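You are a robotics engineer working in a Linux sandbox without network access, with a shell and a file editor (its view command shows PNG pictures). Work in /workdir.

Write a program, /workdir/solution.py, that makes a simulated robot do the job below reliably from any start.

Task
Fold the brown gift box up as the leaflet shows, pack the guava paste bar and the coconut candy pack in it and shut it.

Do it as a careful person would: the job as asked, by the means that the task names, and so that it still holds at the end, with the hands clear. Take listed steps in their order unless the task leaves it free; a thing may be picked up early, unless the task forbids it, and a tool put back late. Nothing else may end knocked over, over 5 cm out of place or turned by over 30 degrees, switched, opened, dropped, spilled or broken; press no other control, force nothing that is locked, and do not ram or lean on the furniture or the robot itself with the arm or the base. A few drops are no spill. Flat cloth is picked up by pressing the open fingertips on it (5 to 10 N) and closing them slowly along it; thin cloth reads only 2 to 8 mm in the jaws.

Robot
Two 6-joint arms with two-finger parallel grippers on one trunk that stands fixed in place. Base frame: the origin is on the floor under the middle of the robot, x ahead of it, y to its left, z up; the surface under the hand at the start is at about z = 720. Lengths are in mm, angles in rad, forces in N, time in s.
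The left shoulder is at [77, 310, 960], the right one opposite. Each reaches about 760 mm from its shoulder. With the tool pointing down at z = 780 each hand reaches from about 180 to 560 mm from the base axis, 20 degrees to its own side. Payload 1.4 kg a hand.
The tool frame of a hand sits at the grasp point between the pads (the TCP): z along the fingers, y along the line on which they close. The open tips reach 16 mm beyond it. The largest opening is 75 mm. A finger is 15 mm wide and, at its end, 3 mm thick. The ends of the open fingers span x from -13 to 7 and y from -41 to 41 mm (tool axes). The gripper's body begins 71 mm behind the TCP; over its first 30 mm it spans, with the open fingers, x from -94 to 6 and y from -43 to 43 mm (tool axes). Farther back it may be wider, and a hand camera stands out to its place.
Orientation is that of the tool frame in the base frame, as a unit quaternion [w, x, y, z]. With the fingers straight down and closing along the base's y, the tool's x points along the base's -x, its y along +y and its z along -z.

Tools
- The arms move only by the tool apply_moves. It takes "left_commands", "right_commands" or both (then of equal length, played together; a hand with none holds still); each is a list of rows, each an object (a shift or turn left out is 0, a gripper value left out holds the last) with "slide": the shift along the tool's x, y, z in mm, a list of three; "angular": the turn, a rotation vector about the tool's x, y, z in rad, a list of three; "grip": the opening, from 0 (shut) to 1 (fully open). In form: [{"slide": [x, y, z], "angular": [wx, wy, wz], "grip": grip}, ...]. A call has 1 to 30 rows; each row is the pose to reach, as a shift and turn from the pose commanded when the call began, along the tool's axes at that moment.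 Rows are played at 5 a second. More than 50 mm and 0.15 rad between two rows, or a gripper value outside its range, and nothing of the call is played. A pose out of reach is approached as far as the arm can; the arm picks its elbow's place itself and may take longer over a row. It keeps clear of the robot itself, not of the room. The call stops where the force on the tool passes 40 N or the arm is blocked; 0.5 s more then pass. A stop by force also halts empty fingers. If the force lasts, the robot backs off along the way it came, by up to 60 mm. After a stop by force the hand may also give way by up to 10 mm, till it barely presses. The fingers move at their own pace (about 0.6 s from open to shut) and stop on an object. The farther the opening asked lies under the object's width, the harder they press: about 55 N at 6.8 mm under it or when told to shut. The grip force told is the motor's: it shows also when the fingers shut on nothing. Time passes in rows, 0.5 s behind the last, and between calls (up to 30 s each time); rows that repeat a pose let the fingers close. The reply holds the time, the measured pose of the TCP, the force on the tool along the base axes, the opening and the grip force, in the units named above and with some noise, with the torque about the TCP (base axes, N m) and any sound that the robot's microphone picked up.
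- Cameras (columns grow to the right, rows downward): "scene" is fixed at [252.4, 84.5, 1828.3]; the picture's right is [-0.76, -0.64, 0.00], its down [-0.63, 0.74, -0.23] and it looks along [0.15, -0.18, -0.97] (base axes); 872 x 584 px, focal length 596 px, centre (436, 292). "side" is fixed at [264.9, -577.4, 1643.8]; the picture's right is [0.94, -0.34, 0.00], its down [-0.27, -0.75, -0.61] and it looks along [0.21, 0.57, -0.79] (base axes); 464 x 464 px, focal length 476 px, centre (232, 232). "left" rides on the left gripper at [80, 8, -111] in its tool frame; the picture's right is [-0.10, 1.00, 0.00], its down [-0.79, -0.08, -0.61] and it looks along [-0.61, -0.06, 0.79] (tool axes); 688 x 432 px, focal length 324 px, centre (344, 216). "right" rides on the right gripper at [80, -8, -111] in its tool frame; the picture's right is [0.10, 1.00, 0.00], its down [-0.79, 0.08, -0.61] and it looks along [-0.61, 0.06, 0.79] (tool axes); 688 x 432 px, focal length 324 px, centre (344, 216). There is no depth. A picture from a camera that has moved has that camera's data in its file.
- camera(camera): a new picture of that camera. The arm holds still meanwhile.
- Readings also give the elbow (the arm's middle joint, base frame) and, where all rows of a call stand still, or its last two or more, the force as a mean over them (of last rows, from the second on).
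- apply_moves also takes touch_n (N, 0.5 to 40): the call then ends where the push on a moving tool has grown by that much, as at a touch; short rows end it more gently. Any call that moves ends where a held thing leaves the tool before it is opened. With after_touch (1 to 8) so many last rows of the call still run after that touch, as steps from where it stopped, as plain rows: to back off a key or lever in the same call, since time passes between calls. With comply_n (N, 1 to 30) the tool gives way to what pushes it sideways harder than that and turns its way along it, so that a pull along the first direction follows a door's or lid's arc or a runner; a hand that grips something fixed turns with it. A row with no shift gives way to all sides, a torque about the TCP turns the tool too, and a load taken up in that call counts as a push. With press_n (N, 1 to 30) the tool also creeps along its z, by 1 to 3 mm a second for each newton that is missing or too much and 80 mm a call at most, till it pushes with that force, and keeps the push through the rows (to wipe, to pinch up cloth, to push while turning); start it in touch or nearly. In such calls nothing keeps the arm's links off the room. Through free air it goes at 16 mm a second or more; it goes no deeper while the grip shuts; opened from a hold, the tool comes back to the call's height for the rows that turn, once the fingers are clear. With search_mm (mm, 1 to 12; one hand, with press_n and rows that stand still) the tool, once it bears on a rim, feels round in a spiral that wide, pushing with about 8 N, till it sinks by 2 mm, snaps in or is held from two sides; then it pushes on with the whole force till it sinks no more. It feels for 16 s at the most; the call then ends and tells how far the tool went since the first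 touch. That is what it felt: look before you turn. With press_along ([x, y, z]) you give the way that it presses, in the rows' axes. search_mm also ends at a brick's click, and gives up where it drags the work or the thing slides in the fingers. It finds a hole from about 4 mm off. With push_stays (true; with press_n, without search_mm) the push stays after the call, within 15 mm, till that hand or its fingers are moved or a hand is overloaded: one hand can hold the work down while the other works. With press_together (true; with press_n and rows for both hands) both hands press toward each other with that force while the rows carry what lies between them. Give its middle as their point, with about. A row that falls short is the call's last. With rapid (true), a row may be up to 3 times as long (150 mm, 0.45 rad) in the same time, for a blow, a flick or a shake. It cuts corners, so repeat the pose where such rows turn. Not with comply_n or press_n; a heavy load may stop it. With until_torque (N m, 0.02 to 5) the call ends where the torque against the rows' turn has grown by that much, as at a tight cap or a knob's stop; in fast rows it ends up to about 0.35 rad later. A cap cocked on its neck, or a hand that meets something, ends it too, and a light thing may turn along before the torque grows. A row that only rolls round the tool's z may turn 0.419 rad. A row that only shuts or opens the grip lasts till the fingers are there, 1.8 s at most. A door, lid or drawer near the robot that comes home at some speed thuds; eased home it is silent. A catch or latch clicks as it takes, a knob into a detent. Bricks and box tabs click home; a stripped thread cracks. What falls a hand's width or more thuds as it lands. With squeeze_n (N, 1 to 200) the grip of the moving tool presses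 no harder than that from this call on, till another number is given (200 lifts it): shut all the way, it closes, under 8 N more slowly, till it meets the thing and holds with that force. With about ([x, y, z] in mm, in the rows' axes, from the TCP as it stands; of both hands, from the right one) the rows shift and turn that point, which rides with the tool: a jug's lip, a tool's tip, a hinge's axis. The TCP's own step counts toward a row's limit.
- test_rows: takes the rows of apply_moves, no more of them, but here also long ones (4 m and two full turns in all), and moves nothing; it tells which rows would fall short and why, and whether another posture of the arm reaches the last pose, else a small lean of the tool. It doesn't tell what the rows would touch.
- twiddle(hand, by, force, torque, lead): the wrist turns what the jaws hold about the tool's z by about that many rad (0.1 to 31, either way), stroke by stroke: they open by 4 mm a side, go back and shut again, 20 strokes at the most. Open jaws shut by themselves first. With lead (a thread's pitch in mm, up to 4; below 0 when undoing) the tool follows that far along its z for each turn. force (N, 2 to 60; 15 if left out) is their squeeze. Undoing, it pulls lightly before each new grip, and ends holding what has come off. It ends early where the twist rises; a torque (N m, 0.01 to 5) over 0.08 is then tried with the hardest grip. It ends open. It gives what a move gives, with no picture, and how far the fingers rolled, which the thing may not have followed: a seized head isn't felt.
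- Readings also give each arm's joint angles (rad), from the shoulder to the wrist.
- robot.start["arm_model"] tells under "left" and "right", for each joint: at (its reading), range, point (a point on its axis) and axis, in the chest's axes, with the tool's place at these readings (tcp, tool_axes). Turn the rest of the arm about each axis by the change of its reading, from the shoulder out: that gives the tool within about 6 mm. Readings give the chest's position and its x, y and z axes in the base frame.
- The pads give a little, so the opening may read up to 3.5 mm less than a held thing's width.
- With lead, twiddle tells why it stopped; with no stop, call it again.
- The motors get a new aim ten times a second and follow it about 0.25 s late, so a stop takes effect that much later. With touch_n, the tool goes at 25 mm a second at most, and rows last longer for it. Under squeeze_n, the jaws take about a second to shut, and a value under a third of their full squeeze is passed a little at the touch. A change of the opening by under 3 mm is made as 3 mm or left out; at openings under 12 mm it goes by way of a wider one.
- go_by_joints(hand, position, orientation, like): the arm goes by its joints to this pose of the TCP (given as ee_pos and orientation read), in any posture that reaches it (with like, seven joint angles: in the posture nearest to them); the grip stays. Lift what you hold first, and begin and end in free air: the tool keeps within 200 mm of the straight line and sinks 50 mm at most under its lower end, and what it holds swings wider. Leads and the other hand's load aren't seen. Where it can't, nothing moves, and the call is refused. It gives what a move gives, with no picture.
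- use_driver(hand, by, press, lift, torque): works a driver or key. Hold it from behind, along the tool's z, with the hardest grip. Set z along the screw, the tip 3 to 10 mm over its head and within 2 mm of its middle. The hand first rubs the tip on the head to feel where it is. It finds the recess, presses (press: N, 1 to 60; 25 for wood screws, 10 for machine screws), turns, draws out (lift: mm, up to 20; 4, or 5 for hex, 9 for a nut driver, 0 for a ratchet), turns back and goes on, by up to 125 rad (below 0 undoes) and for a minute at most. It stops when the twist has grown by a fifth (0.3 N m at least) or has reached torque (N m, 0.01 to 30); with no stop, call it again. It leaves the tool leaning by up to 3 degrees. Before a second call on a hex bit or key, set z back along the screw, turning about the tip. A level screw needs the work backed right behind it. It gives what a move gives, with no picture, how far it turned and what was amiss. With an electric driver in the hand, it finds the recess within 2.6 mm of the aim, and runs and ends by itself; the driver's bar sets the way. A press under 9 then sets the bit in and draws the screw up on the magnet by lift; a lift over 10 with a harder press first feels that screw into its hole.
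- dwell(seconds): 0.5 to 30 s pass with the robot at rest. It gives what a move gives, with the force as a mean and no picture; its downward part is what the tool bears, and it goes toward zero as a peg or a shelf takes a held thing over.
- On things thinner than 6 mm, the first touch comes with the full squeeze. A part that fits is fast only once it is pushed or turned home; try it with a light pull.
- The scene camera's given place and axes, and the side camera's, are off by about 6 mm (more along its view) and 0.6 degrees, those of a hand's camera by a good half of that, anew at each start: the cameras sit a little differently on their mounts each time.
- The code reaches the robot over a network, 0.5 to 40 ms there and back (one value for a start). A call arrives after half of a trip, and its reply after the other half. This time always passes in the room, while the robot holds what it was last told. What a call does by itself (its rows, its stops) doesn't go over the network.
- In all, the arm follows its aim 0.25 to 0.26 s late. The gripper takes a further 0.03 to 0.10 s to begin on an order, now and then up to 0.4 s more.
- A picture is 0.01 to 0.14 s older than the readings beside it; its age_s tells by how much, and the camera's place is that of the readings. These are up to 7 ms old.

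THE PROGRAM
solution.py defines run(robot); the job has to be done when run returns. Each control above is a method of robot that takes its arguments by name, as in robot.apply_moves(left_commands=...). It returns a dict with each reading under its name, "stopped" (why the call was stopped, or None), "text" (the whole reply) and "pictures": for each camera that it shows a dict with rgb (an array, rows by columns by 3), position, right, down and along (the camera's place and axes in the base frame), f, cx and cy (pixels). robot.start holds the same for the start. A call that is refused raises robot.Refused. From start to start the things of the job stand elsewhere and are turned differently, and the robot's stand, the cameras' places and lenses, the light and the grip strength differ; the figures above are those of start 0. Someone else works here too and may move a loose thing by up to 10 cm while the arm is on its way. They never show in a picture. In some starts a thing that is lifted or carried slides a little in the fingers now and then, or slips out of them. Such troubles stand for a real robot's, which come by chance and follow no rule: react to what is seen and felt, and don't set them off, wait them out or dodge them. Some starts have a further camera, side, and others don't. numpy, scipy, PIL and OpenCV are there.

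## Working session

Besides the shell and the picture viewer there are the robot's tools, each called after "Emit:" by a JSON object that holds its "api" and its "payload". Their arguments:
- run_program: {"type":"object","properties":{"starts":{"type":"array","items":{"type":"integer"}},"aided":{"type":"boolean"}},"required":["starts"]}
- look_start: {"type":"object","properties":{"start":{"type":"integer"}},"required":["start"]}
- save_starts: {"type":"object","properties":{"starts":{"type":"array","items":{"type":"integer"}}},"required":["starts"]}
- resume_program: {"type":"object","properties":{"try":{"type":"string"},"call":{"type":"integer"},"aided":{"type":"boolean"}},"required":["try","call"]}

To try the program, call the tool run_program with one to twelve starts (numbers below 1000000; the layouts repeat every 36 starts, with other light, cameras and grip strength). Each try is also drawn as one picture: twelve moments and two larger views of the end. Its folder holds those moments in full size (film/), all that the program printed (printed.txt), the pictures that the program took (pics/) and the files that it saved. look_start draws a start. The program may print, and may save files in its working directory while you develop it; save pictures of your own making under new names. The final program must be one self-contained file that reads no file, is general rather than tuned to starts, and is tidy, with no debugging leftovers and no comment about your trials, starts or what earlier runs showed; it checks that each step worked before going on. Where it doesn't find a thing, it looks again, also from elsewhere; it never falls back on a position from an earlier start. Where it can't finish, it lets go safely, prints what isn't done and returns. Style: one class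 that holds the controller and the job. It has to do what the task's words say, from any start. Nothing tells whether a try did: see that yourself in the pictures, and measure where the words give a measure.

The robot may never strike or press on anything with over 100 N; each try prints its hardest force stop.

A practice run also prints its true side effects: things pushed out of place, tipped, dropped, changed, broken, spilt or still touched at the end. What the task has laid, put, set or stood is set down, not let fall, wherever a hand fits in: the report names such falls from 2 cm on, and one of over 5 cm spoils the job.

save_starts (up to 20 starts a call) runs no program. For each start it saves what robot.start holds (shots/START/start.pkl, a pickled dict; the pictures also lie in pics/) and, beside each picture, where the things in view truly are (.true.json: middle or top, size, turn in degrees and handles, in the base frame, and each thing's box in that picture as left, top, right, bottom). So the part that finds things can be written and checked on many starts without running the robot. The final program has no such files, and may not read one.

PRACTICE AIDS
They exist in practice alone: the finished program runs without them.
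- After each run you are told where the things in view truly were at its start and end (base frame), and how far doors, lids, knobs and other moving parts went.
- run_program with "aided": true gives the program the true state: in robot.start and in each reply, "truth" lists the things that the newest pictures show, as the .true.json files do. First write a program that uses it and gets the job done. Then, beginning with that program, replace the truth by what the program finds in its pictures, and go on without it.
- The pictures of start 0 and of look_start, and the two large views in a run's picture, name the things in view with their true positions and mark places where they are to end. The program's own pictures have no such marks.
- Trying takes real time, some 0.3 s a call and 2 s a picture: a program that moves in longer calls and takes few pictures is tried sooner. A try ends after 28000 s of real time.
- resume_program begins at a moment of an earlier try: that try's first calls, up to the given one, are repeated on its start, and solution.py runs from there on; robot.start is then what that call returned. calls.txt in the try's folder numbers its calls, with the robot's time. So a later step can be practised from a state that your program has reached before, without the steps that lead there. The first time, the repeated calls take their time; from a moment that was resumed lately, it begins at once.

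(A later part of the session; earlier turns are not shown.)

```bash
cd /workdir; cat lib.py
```

```text
import numpy as np, pickle, time
from scipy.spatial.transform import Rotation as Rot
from kin import *
np.set_printoptions(precision=1,suppress=True,linewidth=170)
def unit(v): v=np.asarray(v,float); return v/np.linalg.norm(v)
def T(R,p):
    M=np.eye(4); M[:3,:3]=R; M[:3,3]=p; return M
def rv(R): return Rot.from_matrix(R).as_rotvec()
def ex(w): return Rot.from_rotvec(w).as_matrix()
def ori(z,y):
    z=unit(z); y=np.asarray(y,float); y=unit(y-z*(y@z)); return np.c_[np.cross(y,z),y,z]
def lean(az,tilt,roll=0):
    """fingers lean by tilt (deg) from straight down toward azimuth az; roll 0: closing line level, camera on the low/back side"""
    a,t=np.radians([az,tilt]); z=[np.sin(t)*np.cos(a),np.sin(t)*np.sin(a),-np.cos(t)]
    return ori(z,[-np.sin(a),np.cos(a),0])@rot((0,0,1),np.radians(roll))
def tipT(R,p): return T(R,np.asarray(p,float)-R@[0,0,16])
def tip(M): return M[:3,3]+16*M[:3,2]
def lerp(A,B,t): return T(ex(t*rv(B[:3,:3]@A[:3,:3].T))@A[:3,:3],A[:3,3]+t*(B[:3,3]-A[:3,3]))
LIM=np.array([[-2.5,-1.45,.42,-1.5,.1,-2.0],[2.9,2.0,2.95,1.5,3.04,2.0]])

CAL={15:{'left':[-1.62,0.4,0.64,0.91,-1.72,3.95],'right':[-1.28,-0.1,0.24,2.28,-0.08,1.41]}}
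TIPD={'left':(1.94,3.83,2.63),'right':(-2.66,-1.26,4.49)}
def mount(h):
    s=1 if h=='left' else -1
    z=unit([-.607,-.06*s,.792]); x=unit([-.099*s,.995,0]); x=unit(x-z*(x@z)); return T(np.c_[x,np.cross(z,x),z],np.array((80,8*s,-111))-TIPD[h])
def at(M,p): return np.asarray(p,float)@M[:3,:3].T+M[:3,3]
def ptT(R,p,c=(0,0,15)): return T(R,np.asarray(p,float)-R@np.asarray(c,float))
class Bot:
    def __init__(s,robot,start=15):
        import util
        S=util.start(start)
        s.r=robot; s.kin={h:Kin(S['arm_model'][h]) for h in('left','right')}
        c=pickle.load(open('/workdir/v/cal15.pkl','rb')); s.kin0={h:Kin(S['arm_model'][h]) for h in c}
        s.dq={h:np.radians(c[h][0]) for h in c}
        for h,k in s.kin.items(): W=c[h][1]; k.pt=at(W,k.pt); k.ax=k.ax@W[:3,:3].T; k.tcp=at(W,k.tcp); k.R=W[:3,:3]@k.R
        s.pose={}; s.q={}; s.raw={}; s.log=open('log.txt','w'); s.truth={}; s.data=[]; s.n=0
        s.take(robot.start if 'left_ee_pos' in robot.start else robot.dwell(seconds=.5)); s.cmd={h:s.pose[h].copy() for h in s.pose}; s.rcmd={h:s.raw[h].copy() for h in s.pose}
    def say(s,*a): print(*a,file=s.log,flush=True)
    def fk(s,h,q): return T(*s.kin[h].chain(q)[:2])
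    def true(s,h,M):
        q=s.kin0[h].ik(M[:3,:3],M[:3,3],s.q[h]-s.dq[h])[0]; return s.fk(h,q+s.dq[h]+s.sag(h,q))
    def sag(s,h,q):
        R,p,P,A=s.kin0[h].chain(q); m=np.array([0,1.47,.98,.47,.4,.7])*9.81e-3
        com=np.array([P[0],*((P[1:5]+P[2:6])/2),p-R@[44,0,95]])
        return np.radians([0,.05,.19,.6,.5,0])*[A[i]@np.cross(m[i:]@(com[i:]-P[i]),[0,0,-1]) for i in range(6)]
    def take(s,r):
        if 'left_ee_pos' in r:
            s.last=r
            for h in('left','right'):
                s.raw[h]=T(Rq(r[h+'_orientation']),r[h+'_ee_pos']); s.q[h]=np.array(r[h+'_joint angles'])[J]+s.dq[h]
                s.pose[h]=s.true(h,s.raw[h])
        for t in r.get('truth',[]): s.truth[t['name'].replace('brown gift box','box').replace('box ','')]=t
        return r
    def ik(s,h,M,q=None):
        q,ok=s.kin[h].ik(M[:3,:3],M[:3,3],s.q[h] if q is None else q)
        return q,ok and (q-s.dq[h]>LIM[0]).all() and (q-s.dq[h]<LIM[1]).all()
    def play(s,paths,grip={},**kw):
        n=max(len(p) for p in paths.values())
        for i in range(0,n,30):
            a={}; raws={}
            for h,p in paths.items():
                p=(list(p)+[p[-1]]*(n-len(p)))[i:i+30]; C=s.rcmd[h]; rows=[]; q=s.q[h]; raws[h]=[C]
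                for k,M in enumerate(p):
                    q=s.ik(h,M,q)[0]; N=T(*s.kin0[h].chain(q-s.dq[h]-s.sag(h,q-s.dq[h]))[:2]); raws[h].append(N)
                    D=np.linalg.inv(C)@N; row={'slide':D[:3,3].tolist(),'angular':rv(D[:3,:3]).tolist()}
                    if h in grip: row['grip']=grip[h] if np.isscalar(grip[h]) else grip[h][min(i+k,len(grip[h])-1)]
                    rows.append(row)
                a[h+'_commands']=rows; s.cmd[h]=p[-1]; s.rcmd[h]=N
            r=s.take(s.r.apply_moves(**a,**kw)); s.n+=1
            extra=[l for l in r['text'].split('\n') if not l.startswith(('left_','right_','time','chest','left joints','right joints','stops so'))]
            extra=[l for l in extra if not l.startswith(('stopped in row',))]
            if extra: s.say('   !!',extra)
            if s.verbose: s.angles('   .'+str(r['stopped'])[:30]+' w%.1f'%r[h+'_width'])
            if r['stopped'] or 'out of reach' in r['text']:
                held={h:[s.cmd[h]] for h in s.cmd if h not in paths and np.linalg.norm(s.cmd[h][:3,3]-s.pose[h][:3,3])>8}
                for h in s.cmd: s.cmd[h]=s.pose[h].copy(); s.rcmd[h]=s.raw[h].copy()
                if 'left the tool' in r['text']:
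                    k=i+int(r['text'].split('stopped in row ')[1].split()[0])-1; k=max(k,1) if n>1 else 0; s.say('   (left the tool)')
                    return s.play({**held,**{h:list(p)[min(k,len(p)-1):] for h,p in paths.items()}},{h:g if np.isscalar(g) else g[min(k,len(g)-1):] for h,g in grip.items()},**kw)
                if 'out of reach' in r['text'] and s.strict: s.shot('scene','abort'); s.save(); raise SystemExit
                break
        return r
    strict=True; verbose=False
    def line(s,A,B,v=20,w=.1):
        n=int(np.ceil(max(np.linalg.norm(B[:3,3]-A[:3,3])/v,np.linalg.norm(rv(B[:3,:3]@A[:3,:3].T))/w,1e-6)))
        return [lerp(A,B,(i+1)/n) for i in range(n)]
    def via(s,h,Ms,v=20):
        A=s.cmd[h]; out=[]; q=s.q[h]
        for B in Ms:
            out+=s.line(A,B,v); A=B
        for M in out:
            q,ok=s.ik(h,M,q)
            if not ok: s.say('   IK?',h,M[:3,3],q.round(2).tolist()); break
        return out
    def move(s,h,*Ms,v=20,grip=None,hold=0,**kw):
        p=s.via(h,Ms,v); p+=[p[-1]]*hold
        return s.play({h:p},{} if grip is None else {h:grip},**kw)
    def shift(s,h,d,**kw):
        M=s.cmd[h].copy(); M[:3,3]+=d; return s.move(h,M,**kw)
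    def setbox(s,x,y,yaw): s.yaw=yaw; s.B=T(rot((0,0,1),np.radians(yaw)),(x,y,720))
    def P(s,p,az,tilt,roll=0,c=(0,0,15)): return s.B@ptT(lean(az,tilt,roll),p,c)
    def state(s,h,tag='',c=(0,0,15)):
        Bi=np.linalg.inv(s.B); C,M=Bi@s.cmd[h],Bi@s.pose[h]
        s.say(f'{tag} #{s.n} {h} pt',at(M,c),'err',at(M,c)-at(C,c),'rot',np.degrees(rv(M[:3,:3]@C[:3,:3].T)),'F',Bi[:3,:3]@s.last[h+'_ft_force'],'w',s.last[h+'_width'])
    def shot(s,c,tag=''):
        r=s.take(s.r.camera(camera=c)); s.n+=1
        s.data.append(dict(n=s.n,tag=tag,cam=c,pic=r['pictures'][c],pose=dict(s.pose),raw=dict(s.raw),q=dict(s.q),cmd=dict(s.cmd),last={k:v for k,v in s.last.items() if k not in('pictures','truth')},truth=dict(s.truth)))
        return r
    def angles(s,tag=''):
        from box import TR
        b=s.truth['box']
        s.say(f'{tag} #{s.n} box',b['centre'],b['yaw'],b['tilt'],{TR[n]:t['now'] for n,t in s.truth.items() if abs(t.get('now',0))>2})
    def save(s): pickle.dump(s.data,open('data.pkl','wb'))
    def keys(s,h,ks,v=20,**kw):
        A=s.cmd[h]; w0=s.w.get(h,75); p=[]; g=[]
        for B,w,*n in ks:
            L=s.line(A,B,v); L=[lerp(A,B,(i+1)/n[0]) for i in range(n[0])] if n and n[0]>len(L) else L
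            p+=L; g+=[w/75]*len(L); A=B; w0=w
        s.w[h]=w0; q=s.q[h]
        for M in p:
            q,ok=s.ik(h,M,q)
            if not ok: s.say('   IK?',h,M[:3,3],q.round(2).tolist()); break
        return s.play({h:p},{h:g},**kw)
    w={}
    KP=np.array([80,80,80,10,10,10.])*1000
    def load(s,h,M,F,c=(0,0,15)):
        q=s.ik(h,M)[0]; R,p,P,A=s.kin[h].chain(q)
        return s.fk(h,q+np.cross(A,at(M,c)-P)@np.asarray(F,float)/s.KP)
    def locate(s):
        from box import TR,PAN
        b=s.truth['box']; a=[(0,0)]; w=[b['centre'][:2]]
        for n,t in s.truth.items():
            if n in TR and PAN[TR[n]][0]=='floor': a.append(PAN[TR[n]][1]); w.append(t['pivot'][:2])
        a=np.array(a,float); w=np.array(w,float); yaw=b['yaw']
        if len(a)>2:
            za=(a-a.mean(0))@[1,1j]; zw=(w-w.mean(0))@[1,1j]; yaw=np.degrees(np.angle((zw*za.conj()).sum()))
        c=w.mean(0)-rot((0,0,1),np.radians(yaw))[:2,:2]@a.mean(0); s.setbox(*c,yaw)
        s.ang={TR[n]:t['now'] for n,t in s.truth.items() if n in TR}
    def look(s,h):
        from box import fitflat
        p=s.shot(h)['pictures'][h]; Cm=s.pose[h]@mount(h); B=s.B@T(np.eye(3),(0,0,1.5)); C,n,r,_=fitflat(p,Cm,B,(20,12,8,5,3,3))
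        Bn=Cm@np.linalg.inv(C)@s.B; t=at(s.pose[h],(0,0,15)); s.say('look',h,n,'%.2f'%r,'true-model tip',at(np.linalg.inv(Bn),t)-at(np.linalg.inv(s.B),t),np.degrees(rv(Bn[:3,:3].T@s.B[:3,:3]))); s.B=Bn
    def travel(s,h,q1,grip=None):
        q0=s.ik(h,s.cmd[h])[0]; n=1
        while True:
            p=[s.fk(h,q0+(q1-q0)*i/n) for i in range(n+1)]
            if all(np.linalg.norm(a[:3,3]-b[:3,3])<42 and np.linalg.norm(rv(a[:3,:3].T@b[:3,:3]))<.135 for a,b in zip(p,p[1:])): break
            n+=1
        return s.play({h:p[1:]+p[-1:]*2},{} if grip is None else {h:grip})
    def H(s,n,th=0,ang=None):
        """frame on the hinge of n: x along hinge, y outward along panel, z = inner face normal"""
        from box import frames,PAN
        a={k:v or 0 for k,v in (s.ang if ang is None else ang).items()}; a[n]=th; _,piv,out,_=PAN[n]
        return frames(s.B@T(np.eye(3),(0,0,1.5)),a)[n]@T(np.c_[[out[1],-out[0],0],[out[0],out[1],0],[0,0,1]],(*piv,0))
def Rx(d): return rot((1,0,0),np.radians(d))
def Ry(d): return rot((0,1,0),np.radians(d))
def Rz(d): return rot((0,0,1),np.radians(d))
def face(Hn,u,r,beta=0,flip=1,n=0,c=(0,0,15)):
    """jaws across the faces of the panel, fingers toward the hinge, leaning by beta toward +x of the hinge frame"""
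    return Hn@ptT(Rz(beta)@ori((0,-1,0),(0,0,flip)),(u,r,n),c)
def pinch(H0,u,d,z,phi,w,beta=0,flip=1):
    """inner fingertip d inside the hinge and z over the mid-plane, jaws line turned up by phi"""
    return H0@ptT(Rx(phi)@Ry(-beta)@ori((0,0,-1),(0,flip,0)),(u,-d,z),(0,-flip*w/2,15))
def _mark(s,name):
    import os
    s.say(f'== mark {name} call {s.n}'); pickle.dump({k:getattr(s,k) for k in('cmd','rcmd','B','ang','w','n','truth','q')},open(f'{name}.pkl','wb'))
def _restore(s,name):
    import glob
    f=f'/workdir/ck/{name}.pkl' if '/' not in name else glob.glob('/workdir/runs/%s_*/%s.pkl'%tuple(name.split('/')))[0]
    for k,v in pickle.load(open(f,'rb')).items(): setattr(s,k,v)
    s.yaw=np.degrees(np.arctan2(s.B[1,0],s.B[0,0]))
def _dwell(s,t): s.take(s.r.dwell(seconds=t)); s.n+=1
def _st(s,h,t=''): s.state(h,t); s.angles('     ')
Bot.mark,Bot.restore,Bot.dwell,Bot.st=_mark,_restore,_dwell,_st
def stages(robot,fns,first=None,last=None):
    b=Bot(robot); names=[f.__name__ for f in fns]; i=names.index(first.split('/')[-1])+1 if first else 0
    if first: b.restore(first)
    try:
        for f in fns[i:names.index(last)+1 if last else None]: f(b); b.mark(f.__name__)
    except SystemExit: pass
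    finally: b.save()
def _sprung(s,h):
    return s.ik(h,s.cmd[h])[0]-s.ik(h,s.pose[h])[0]
def _force(s,h,c=(0,0,15)):
    q=s.ik(h,s.pose[h])[0]; R,p,P,A=s.kin[h].chain(q); Jm=np.cross(A,at(s.pose[h],c)-P); W=1/np.array([1,1,1,.15,.15,.15])
    return np.linalg.lstsq(Jm*W[:,None],s.sprung(h)*s.KP*W,rcond=None)[0]
def _track(s,h,ks,gain=1,fmax=25,v=12,**kw):
    """each key is played in its own call, shifted by the give of the joints seen so far"""
    for M,w,*n in ks:
        dq=s.sprung(h)*gain; dq*=min(1,fmax/(np.linalg.norm(s.force(h))+1e-6))
        r=s.keys(h,[(s.fk(h,s.ik(h,M)[0]+dq),w,*n)],v=v,**kw); s.aim[h]=M
    return r
def _ts(s,h,t='',c=(0,0,15)):
    Bi=np.linalg.inv(s.B); M=Bi@s.pose[h]; A=Bi@s.aim.get(h,s.cmd[h])
    s.say(f'{t} #{s.n} {h} pt',at(M,c),'off aim',at(M,c)-at(A,c),'push',Bi[:3,:3]@s.force(h,c),'w',s.last[h+'_width']); s.angles('     ')
Bot.sprung,Bot.force,Bot.track,Bot.ts,Bot.aim=_sprung,_force,_track,_ts,{}
```

```bash
cd /workdir; cat ops.py
```

```text
from lib import *
from box import PAN,frames
def margin(b,h,M):
    best=-9
    for q0 in (b.q[h],[0,.8,1.2,.9,1.57,0],[0,.6,2,-.3,1.57,0]):
        q,ok=b.kin[h].ik(M[:3,:3],M[:3,3],q0); q=q-b.dq[h]
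        if ok: best=max(best,min((q-LIM[0]).min(),(LIM[1]-q).min()))
    return best
def goto(b,h,M,w,up=0):
    b.travel(h,solve(b,h,M)[1],w/75); b.w[h]=w
def drag(b,h,p,roll,target,F=14,w=70,tilt=0):
    B0=b.B.copy(); y0=b.yaw; d=(target[2]-y0+180)%360-180
    K=lambda z,f=0:(b.load(h,b.P((*p,z),roll,tilt,0),(0,0,-f)),w)
    goto(b,h,K(70)[0],w); b.keys(h,[K(15)],v=20); b.keys(h,[(*K(3),3),(*K(3,F),4)],v=6); b.ts(h,'pressed')
    ks=[]; prev=K(3)[0]
    for t in np.linspace(0,1,19)[1:]:
        b.setbox(*(B0[:2,3]+t*(np.array(target[:2])-B0[:2,3])),y0+t*d); M=K(3)[0]
        ks.append((b.load(h,M,np.r_[.3*F*unit(M[:2,3]-prev[:2,3]),-F]),w)); prev=M
    b.keys(h,ks,v=15); b.ts(h,'dragged'); b.keys(h,[(*K(3,F),2),(*K(3),4),K(80)],v=20)
def hold(b,h,p,az,tilt,roll,F=20,via=None):
    K=lambda d,f=0:(b.load(h,b.P(np.add(p,d),az,tilt,roll),(0,0,-f)),0)
    up=-lean(az,tilt)[:,2]; up=up/up[2]
    if via is None: goto(b,h,K(up*70)[0],0)
    b.keys(h,[K(up*70),K(up*12)],v=20); b.keys(h,[(*K(0*up),3),(*K(0*up,F),6)],v=8); b.ts(h,'hold')
    return lambda:b.keys(h,[(*K(0*up),5),K(up*80)],v=20)
class Edge:
    """poses of the outer fingertip in the plane across a hinge"""
    def __init__(s,b,h,n,u):
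        s.b,s.h,s.H,s.u=b,h,b.H(n,0),u
        s.flip=max((1,-1),key=lambda f:margin(b,h,s.H@ptT(Rx(-50)@ori((0,0,-1),(0,f,0)),(u,60,20))))
    def c(s,w): return (0,s.flip*w/2,15)
    def __call__(s,y,z,tilt,w,F=(0,0),*n):
        M=s.H@ptT(Rx(-tilt)@ori((0,0,-1),(0,s.flip,0)),(s.u,y,z),s.c(w))
        return (s.b.load(s.h,M,s.H[:3,:3]@[0,*F],s.c(w)),w,*n)
    def pol(s,r,th,tilt,w,Fr=0,Ft=0,n=0,rows=0):
        c,si=np.cos(np.radians(th)),np.sin(np.radians(th))
        return s(r*c+n*si,r*si-n*c,tilt,w,(-Fr*c-Ft*si,-Fr*si+Ft*c),rows)
BULK=np.array([(83,0,-119,24),(-86,35,-70,10),(-86,-35,-70,10),(-2,35,-70,10),(-2,-35,-70,10),(-44,0,-170,33),(-90,0,-166,33),(0,0,15,6)],float)
def solve(b,h,M):
    best=(-9,None)
    for q0 in ([0,.8,1.2,.9,1.57,0],[0,.6,2,-.3,1.57,0]):
        q,ok=b.kin[h].ik(M[:3,:3],M[:3,3],q0); r=q-b.dq[h]
        if ok: best=max(best,(min((r-LIM[0]).min(),(LIM[1]-r).min()),q),key=lambda t:t[0])
        if best[0]>0: break
    return best
def room(b,h,M):
    p=at(M,BULK[:,:3]); return min(solve(b,h,M)[0]*200,(p[:,0]-BULK[:,3]).min()-175)
def both(b,ks,v=20,**kw):
    n=len(next(iter(ks.values()))); P={h:[] for h in ks}; G={h:[] for h in ks}; A=dict(b.cmd)
    for i in range(n):
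        m=max(max(len(b.line(A[h],k[i][0],v)),k[i][2] if len(k[i])>2 else 1) for h,k in ks.items())
        for h,k in ks.items():
            P[h]+=[lerp(A[h],k[i][0],(j+1)/m) for j in range(m)]; G[h]+=[k[i][1]/75]*m; A[h]=k[i][0]; b.w[h]=k[i][1]
    return b.play(P,G,**kw)
SPOTS=[(s*x,y) for s in(1,-1) for x,y in((108,-82),(108,82),(120,0),(102,166),(188,0))]+[(0,242)]
def boxT(x,y,yaw): return T(Rz(yaw),(x,y,720))
def stroke(b,target,edge=200,F=10):
    p0=np.r_[b.B[:2,3],b.yaw]; d=np.array(target)-p0; d[2]=(d[2]+180)%360-180; d*=min(1,50/abs(d[2]))
    B=lambda t:boxT(*(p0+t*d)); opts={}
    for h,s in(('left',-1),('right',1)):
        opts[h]=[]
        for p in SPOTS:
            ws=[at(B(t),(*p,3)) for t in(0,.5,1)]
            if min(w[0] for w in ws)<edge+25: continue
            r,R=max(((min(room(b,h,ptT(R,w)) for w in ws[::2]),R) for R in(lean(s*az,t,s*ro) for az,t,ro in((80,22,90),(80,22,0),(40,35,0)))),key=lambda t:min(t[0],40))
            if r>10: opts[h].append((min(r,40),p,R,np.array(ws)))
    l,r=max(((l,r) for l in opts['left'] for r in opts['right']),key=lambda t:min(t[0][0],t[1][0])+min((t[0][3][:,1]-t[1][3][:,1]).min(),220))
    b.say('stroke',l[:2],r[:2],d)
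    ch={'left':l,'right':r}
    def K(h,t,z,f=0,mu=0,*n):
        _,p,R,ws=ch[h]; u=at(B(t+.01),(*p,3))-at(B(t),(*p,3))
        return (b.load(h,ptT(R,at(B(t),(*p,3+z))),mu*f*unit(u)-[0,0,f]),0,*n)
    for h in ch: goto(b,h,K(h,0,70)[0],0)
    both(b,{h:[K(h,0,12)] for h in ch},v=20); both(b,{h:[K(h,0,0,0,0,3),K(h,0,0,F,0,3)] for h in ch},v=8)
    both(b,{h:[K(h,t,0,F,.35) for t in np.linspace(0,1,9)]+[K(h,1,0,F,.35,2)] for h in ch},v=15)
    both(b,{h:[K(h,1,0,0,0,3),K(h,1,70)] for h in ch},v=20)
    b.say('  aimed',p0+d); b.shot('scene','cal'); b.locate(); b.angles('  got')
def chain(lens,angs):
    a=np.radians(np.cumsum(angs)); return np.dot(lens,np.cos(a)),np.dot(lens,np.sin(a)),np.degrees(a[-1])
def prise(b,h,E,lens,angs,Fr,Ft,tilt=-15,w=45):
    R=sum(lens); c=E.c(w)
    goto(b,h,E(R+9,70,8,w)[0],w); b.keys(h,[E(R+9,15,8,w)],v=25); b.keys(h,[E(R+9,-1.5,8,w),E(R+9,-1.5,8,w,(0,-3),2)],v=5)
    b.keys(h,[E(R-2,-1.5,8,w,(-Fr-2,-2),5)]); b.ts(h,'push',c)
    ks=[]
    for t in np.linspace(0,1,9)[1:]:
        y,z,a=chain(lens,t*np.array(angs)); s,co=np.sin(np.radians(a)),np.cos(np.radians(a)); ft=Ft*t**.5
        ks.append(E(y-2*co+1.5*s,z-2*s-1.5*co,8+(tilt-8)*t,w,(-Fr*co-ft*s,-Fr*s+ft*co),2))
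    b.keys(h,ks,v=10); b.dwell(3); b.ts(h,'prised',c)
    b.keys(h,[E(y+12,z,tilt,w,(0,0),2),E(R+15,z+10,10,w)],v=20); b.angles('  let go')
def pinchlift(b,h,n,u,flip,R=62.5,top=56,beta=3,grow=0,look=True,wait=3,gap=6):
    def Q(z,phi,w,d,F=0,share=0,g=None): return b.load(h,pinch(b.H(n,0),u,d,z,phi,w,beta+max(phi-15,0)*grow,flip),(0,0,-F),(0,flip*(-w/2+share*w),15)),g or w
    w0=min(75,R+gap+8); d0=w0-R-gap
    goto(b,h,Q(80,-2.5,w0,d0)[0],w0); b.keys(h,[(*Q(20,-2.5,w0,d0),5)],v=20)
    if look: b.look(h)
    b.keys(h,[Q(10,-2.5,w0,d0),(*Q(1,-2.5,w0,d0),4),(*Q(1,-2.5,w0,d0,16,.25),5)],v=5)
    ws=list(np.arange(w0-3,R-5.6,-3)); b.keys(h,[Q(1,-2.5,w,min(d0,w-R+2.5),16,.25) for w in ws+ws[-1:]])
    for ps in np.array_split(np.linspace(0,top,int(top/6)+1),1):
        b.keys(h,[(*Q(1+3*np.sin(np.radians(p)),p,R-4.5,-3,21,0,g=R-5.5),2) for p in ps])
    b.dwell(wait); b.angles('peak')
    b.keys(h,[(b.cmd[h],75,3)]); b.keys(h,[Q(2,top,75,3),Q(6,top-6,75,9),Q(8,8,75,9),Q(80,8,75,5)],v=20); b.angles('free')
def away(b,h,y=300,z=900):
    s=1 if h=='left' else -1; goto(b,h,tipT(lean(-s*90,20,-s*90),(380,s*y,z)),b.w.get(h,75))
def G(b,h,n,u,flip,th,phi=0,a=21,F=0,sq=0,beta=3,R=62.5):
    m=np.radians(90-th+phi); w=min(a*np.tan(m)+3/np.cos(m),72); H=b.H(n,0); t=np.radians(th)
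    M=H@ptT(Rx(phi)@Ry(-beta)@ori((0,0,-1),(0,flip,0)),(u,R*np.cos(t)+1.5*np.sin(t),R*np.sin(t)-1.5*np.cos(t)),(0,flip*w/2,15-a))
    return b.load(h,M,(0,0,-F)),(0 if sq else w)
def quiet(b):
    say=b.say
    b.say=lambda *a:None if 'left the tool' in str(a) else say(*a)
class Grip:
    def __init__(s,b,h,u,flip,beta,r=42): s.b,s.h,s.u,s.flip,s.beta,s.r=b,h,u,flip,beta,r
    def K(s,th,w,F=0,out=0,pitch=None,z=0,rows=1):
        b=s.b; H=b.H('front',th); M=b.H('front',th if pitch is None else pitch)@T(Rz(s.beta)@ori((0,-1,0),(0,0,-s.flip)),(0,0,0))
        M=ptT(M[:3,:3],at(H,(s.u,s.r,0))+[0,0,z])@T(np.eye(3),(0,0,-out))
        s.M=M; return b.fk(s.h,b.ik(s.h,b.load(s.h,M,(0,0,-F)))[0]+s.bias),w,rows
    bias=0
    def trim(s,th,z=1.5,n=2):
        b,h=s.b,s.h
        for i in range(n):
            s.K(th,0,z=z); s.bias=s.bias+b.ik(h,s.M)[0]-b.ik(h,b.pose[h])[0]; b.keys(h,[s.K(th,0,z=z,rows=4)]); b.aim[h]=s.M; b.ts(h,'trim')
    def take(s,lim=0):
        b,h=s.b,s.h; th=b.ang['front']; p=max(th,lim); w=24+(p-th)*.8
        goto(b,h,s.K(th,w,0,60,p)[0],w); b.keys(h,[s.K(th,w,0,0,p,rows=6)],v=15)
        b.keys(h,[s.K((th+p)/2,w/2,0,0,p,rows=2),s.K(p,0,0,0,p,rows=2),s.K(p,0,rows=4)],squeeze_n=200); b.st(h,'grip')
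        b.keys(h,[s.K(t,0,6) for t in np.linspace(p,90,8)]+[s.K(90,0,6,rows=2)]); b.st(h,'up')
    def carry(s,x,y,yaw):
        b=s.b; p0=np.r_[b.B[:2,3],b.yaw]; d=np.array([x,y,yaw])-p0; d[2]=(d[2]+180)%360-180; ks=[]
        for t in np.linspace(0,1,7)[1:]: b.setbox(*(p0+t*d)); ks.append(s.K(85,0,2))
        b.keys(s.h,ks+[s.K(85,0,z=1.5,rows=3)],v=10); s.trim(85)
    def press(s,th=90,F=20): s.b.keys(s.h,[s.K(th,0,F,rows=5)]); s.b.aim[s.h]=s.M; s.b.ts(s.h,'press')
    def leave(s,th=55):
        b,h=s.b,s.h; b.keys(h,[s.K(85,0,2,rows=3)]); s.bias=0; b.keys(h,[s.K(th,0,1),s.K(th,36,rows=4),s.K(th,36,0,60)],v=15)
def back_off(M,d): return M@T(np.eye(3),(0,0,-d))
def ear(b,h,n,top=150,z=22,r=34,wait=5):
    sx=1 if n[-1]=='R' else -1
    def K(t,out=0):
        H=b.H(n,t); p=at(H,(0,r,-1.5-out)); ax=H[:3,0]*np.sign(H[2,0]); p=p+ax*(720+z-p[2])/ax[2]
        R=b.B[:3,:3]@(lean(90+90*sx,40,0) if n[0]=='f' else lean(90+sx*np.interp(t,(30,140),(90,52)),53,90*sx))
        nb=H[:3,2]; return ptT(R,p-nb*(abs(nb@R[:,0])*5.5+abs(nb@R[:,1])*2.6)),0
    a0=b.ang[n]; M=K(a0,14)[0]
    goto(b,h,back_off(M,70),0); b.keys(h,[(M,0)],v=20); b.aim[h]=M; b.ts(h,'at'); b.ang[n]=None
    b.keys(h,[K(t) for t in range(15,136,15)],v=7); b.aim[h]=K(135)[0]; b.ts(h,'135')
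    for i in range(2): b.track(h,[K(top)],gain=.7,v=7)
    b.dwell(wait); b.ts(h,'held')
    b.keys(h,[K(t) for t in np.arange(top-15,69,-15)]+[K(70,10),(back_off(K(70,10)[0],60),0)],v=12); b.angles('rel'); b.ang[n]=88
def upright(b,h,sx):
    def K(t,out=0): return b.B@ptT(lean(90+90*sx,63,90*sx),at(np.linalg.inv(b.B)@b.H('back',t),(sx*76,32,-7.5-out))),0
    M=K(55,12)[0]; goto(b,h,back_off(M,90),0); b.ang['back']=None; b.keys(h,[(M,0)],v=20)
    b.keys(h,[K(t) for t in(65,80,92,92)],v=6); b.aim[h]=K(92)[0]; b.ts(h,'upright'); b.keys(h,[K(80),K(68),K(65,5),(back_off(K(65,5)[0],90),0)],v=8); b.angles('rel'); b.ang['back']=85
def side(b,h,t,g):
    sx=1 if t=='R' else -1; H=b.H('outer'+t,0); e=lambda a:np.array([np.cos(np.radians(a)),np.sin(np.radians(a))])
    def K(p,tilt,w,upper=True,beta=24,y=-15,rows=1):
        R=Rx(-tilt)@Ry(sx*beta)@ori((0,0,-1),(0,-sx,0)) if 0 else Rx(-tilt)@Ry(sx*beta)@ori((0,0,-1),(0,sx*FL,0))
        return H@ptT(R,(-sx*y,*p),(0,(-1 if upper else 1)*sx*FL*w/2,15)),w,rows
    P=lambda a,be,r=35:63*e(a)+7*e(a+be/2)+r*e(a+be)
    goto(b,h,K((150,70),55,0,y=-25)[0],0)
    b.keys(g.h,[g.K(88,0,z=1.5,rows=4),g.K(90,0,z=32)],v=8); b.angles('lifted')
    for n in('outer','top','inner'): b.ang[n+t]=None
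    b.keys(h,[K((150,15),63,0,y=-25,beta=10),K((145,7),63,0,y=-25,beta=10),K((100,7),63,0,y=-25,beta=10),K((100,20),63,0,y=-25,beta=10)],v=12); b.ts(h,'under')
    b.keys(g.h,[g.K(78,0,z=1.5),g.K(78,0,20,rows=5)],v=8); b.angles('down')
    U=lambda a,w=0:K(P(a,10)+2*e(a+10-90),63,w)
    b.keys(h,[U(a) for a in list(range(15,55,5))+[40,30,20,12]]+[K((160,25),60,0),K((160,90),55,0)],v=10); b.angles('pre'); b.keys(g.h,[g.K(90,0,20,rows=4)])
    upright(b,h,sx)
    goto(b,h,K((160,90),55,0)[0],0); b.keys(h,[K((160,25),60,0),U(10)],v=15)
    b.keys(h,[U(a,np.interp(a,(30,75),(0,60))) for a in range(15,90,5)]+[K(P(88,10)+(2,0),63,60)],v=8); b.aim[h]=b.cmd[h]; b.ts(h,'88')
    def S(be,rows=2):
        p=P(90,be)+1.5*e(be); d=np.array([np.interp(be,(10,60,120,160),(24,8,3,1.5)),np.interp(be,(10,90,180),(48,42,28))])-p
        return K(p,np.degrees(np.arctan2(-d[1],d[0])),np.linalg.norm(d),rows=rows)
    b.K,b.S=K,S
def roll(b,h,t,g):
    sx=1 if t=='R' else -1; H=b.H('outer'+t,0); e=lambda a:np.array([np.cos(np.radians(a)),np.sin(np.radians(a))])
    def K(p,tilt,w,upper=True,beta=24,y=-15,rows=1):
        R=Rx(-tilt)@Ry(sx*beta)@ori((0,0,-1),(0,sx*FL,0))
        return H@ptT(R,(-sx*y,*p),(0,(-1 if upper else 1)*sx*FL*w/2,15)),w,rows
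    P=lambda a,be,r=35:63*e(a)+7*e(a+be/2)+r*e(a+be)
    def S(be,rows=2):
        p=P(90,be)+1.5*e(be)+(0,np.interp(be,(60,120),(0,3))); d=np.array([np.interp(be,(10,60,120,160),(24,8,3,1.5)),np.interp(be,(10,90,180),(48,42,31))])-p
        return K(p,np.degrees(np.arctan2(-d[1],d[0])),np.linalg.norm(d),rows=rows)
    b.keys(g.h,[g.K(78,0,20,rows=4)]); b.angles('front')
    for ks in((25,40,55),(70,85,100),(115,130),(145,160),(172,)):
        b.track(h,[S(k) for k in ks],gain=.5,v=8); b.ts(h,str(ks[-1]))
    M=b.aim[h]=K((-8.5,33),0,10)[0]
    b.keys(h,[(M,0,8)],squeeze_n=SQ); b.ts(h,'squeeze')
    b.keys(g.h,[g.K(91,0,20,rows=6)]); b.angles('front')
    for F in(6,9,12,15,18,21):
        b.keys(h,[(b.load(h,M,(0,0,-F)),0,5)]); b.ts(h,'F%d'%F)
    for i in range(1): b.dwell(2); b.ts(h,'wait')
    b.keys(h,[(b.pose[h],0,4)]); b.keys(h,[(b.pose[h],30,4)],squeeze_n=200); b.angles('open'); b.keys(h,[(back_off(b.cmd[h],80),30)]); b.angles('out'); b.shot(h,'done')
SQ=12
FL=-1
```

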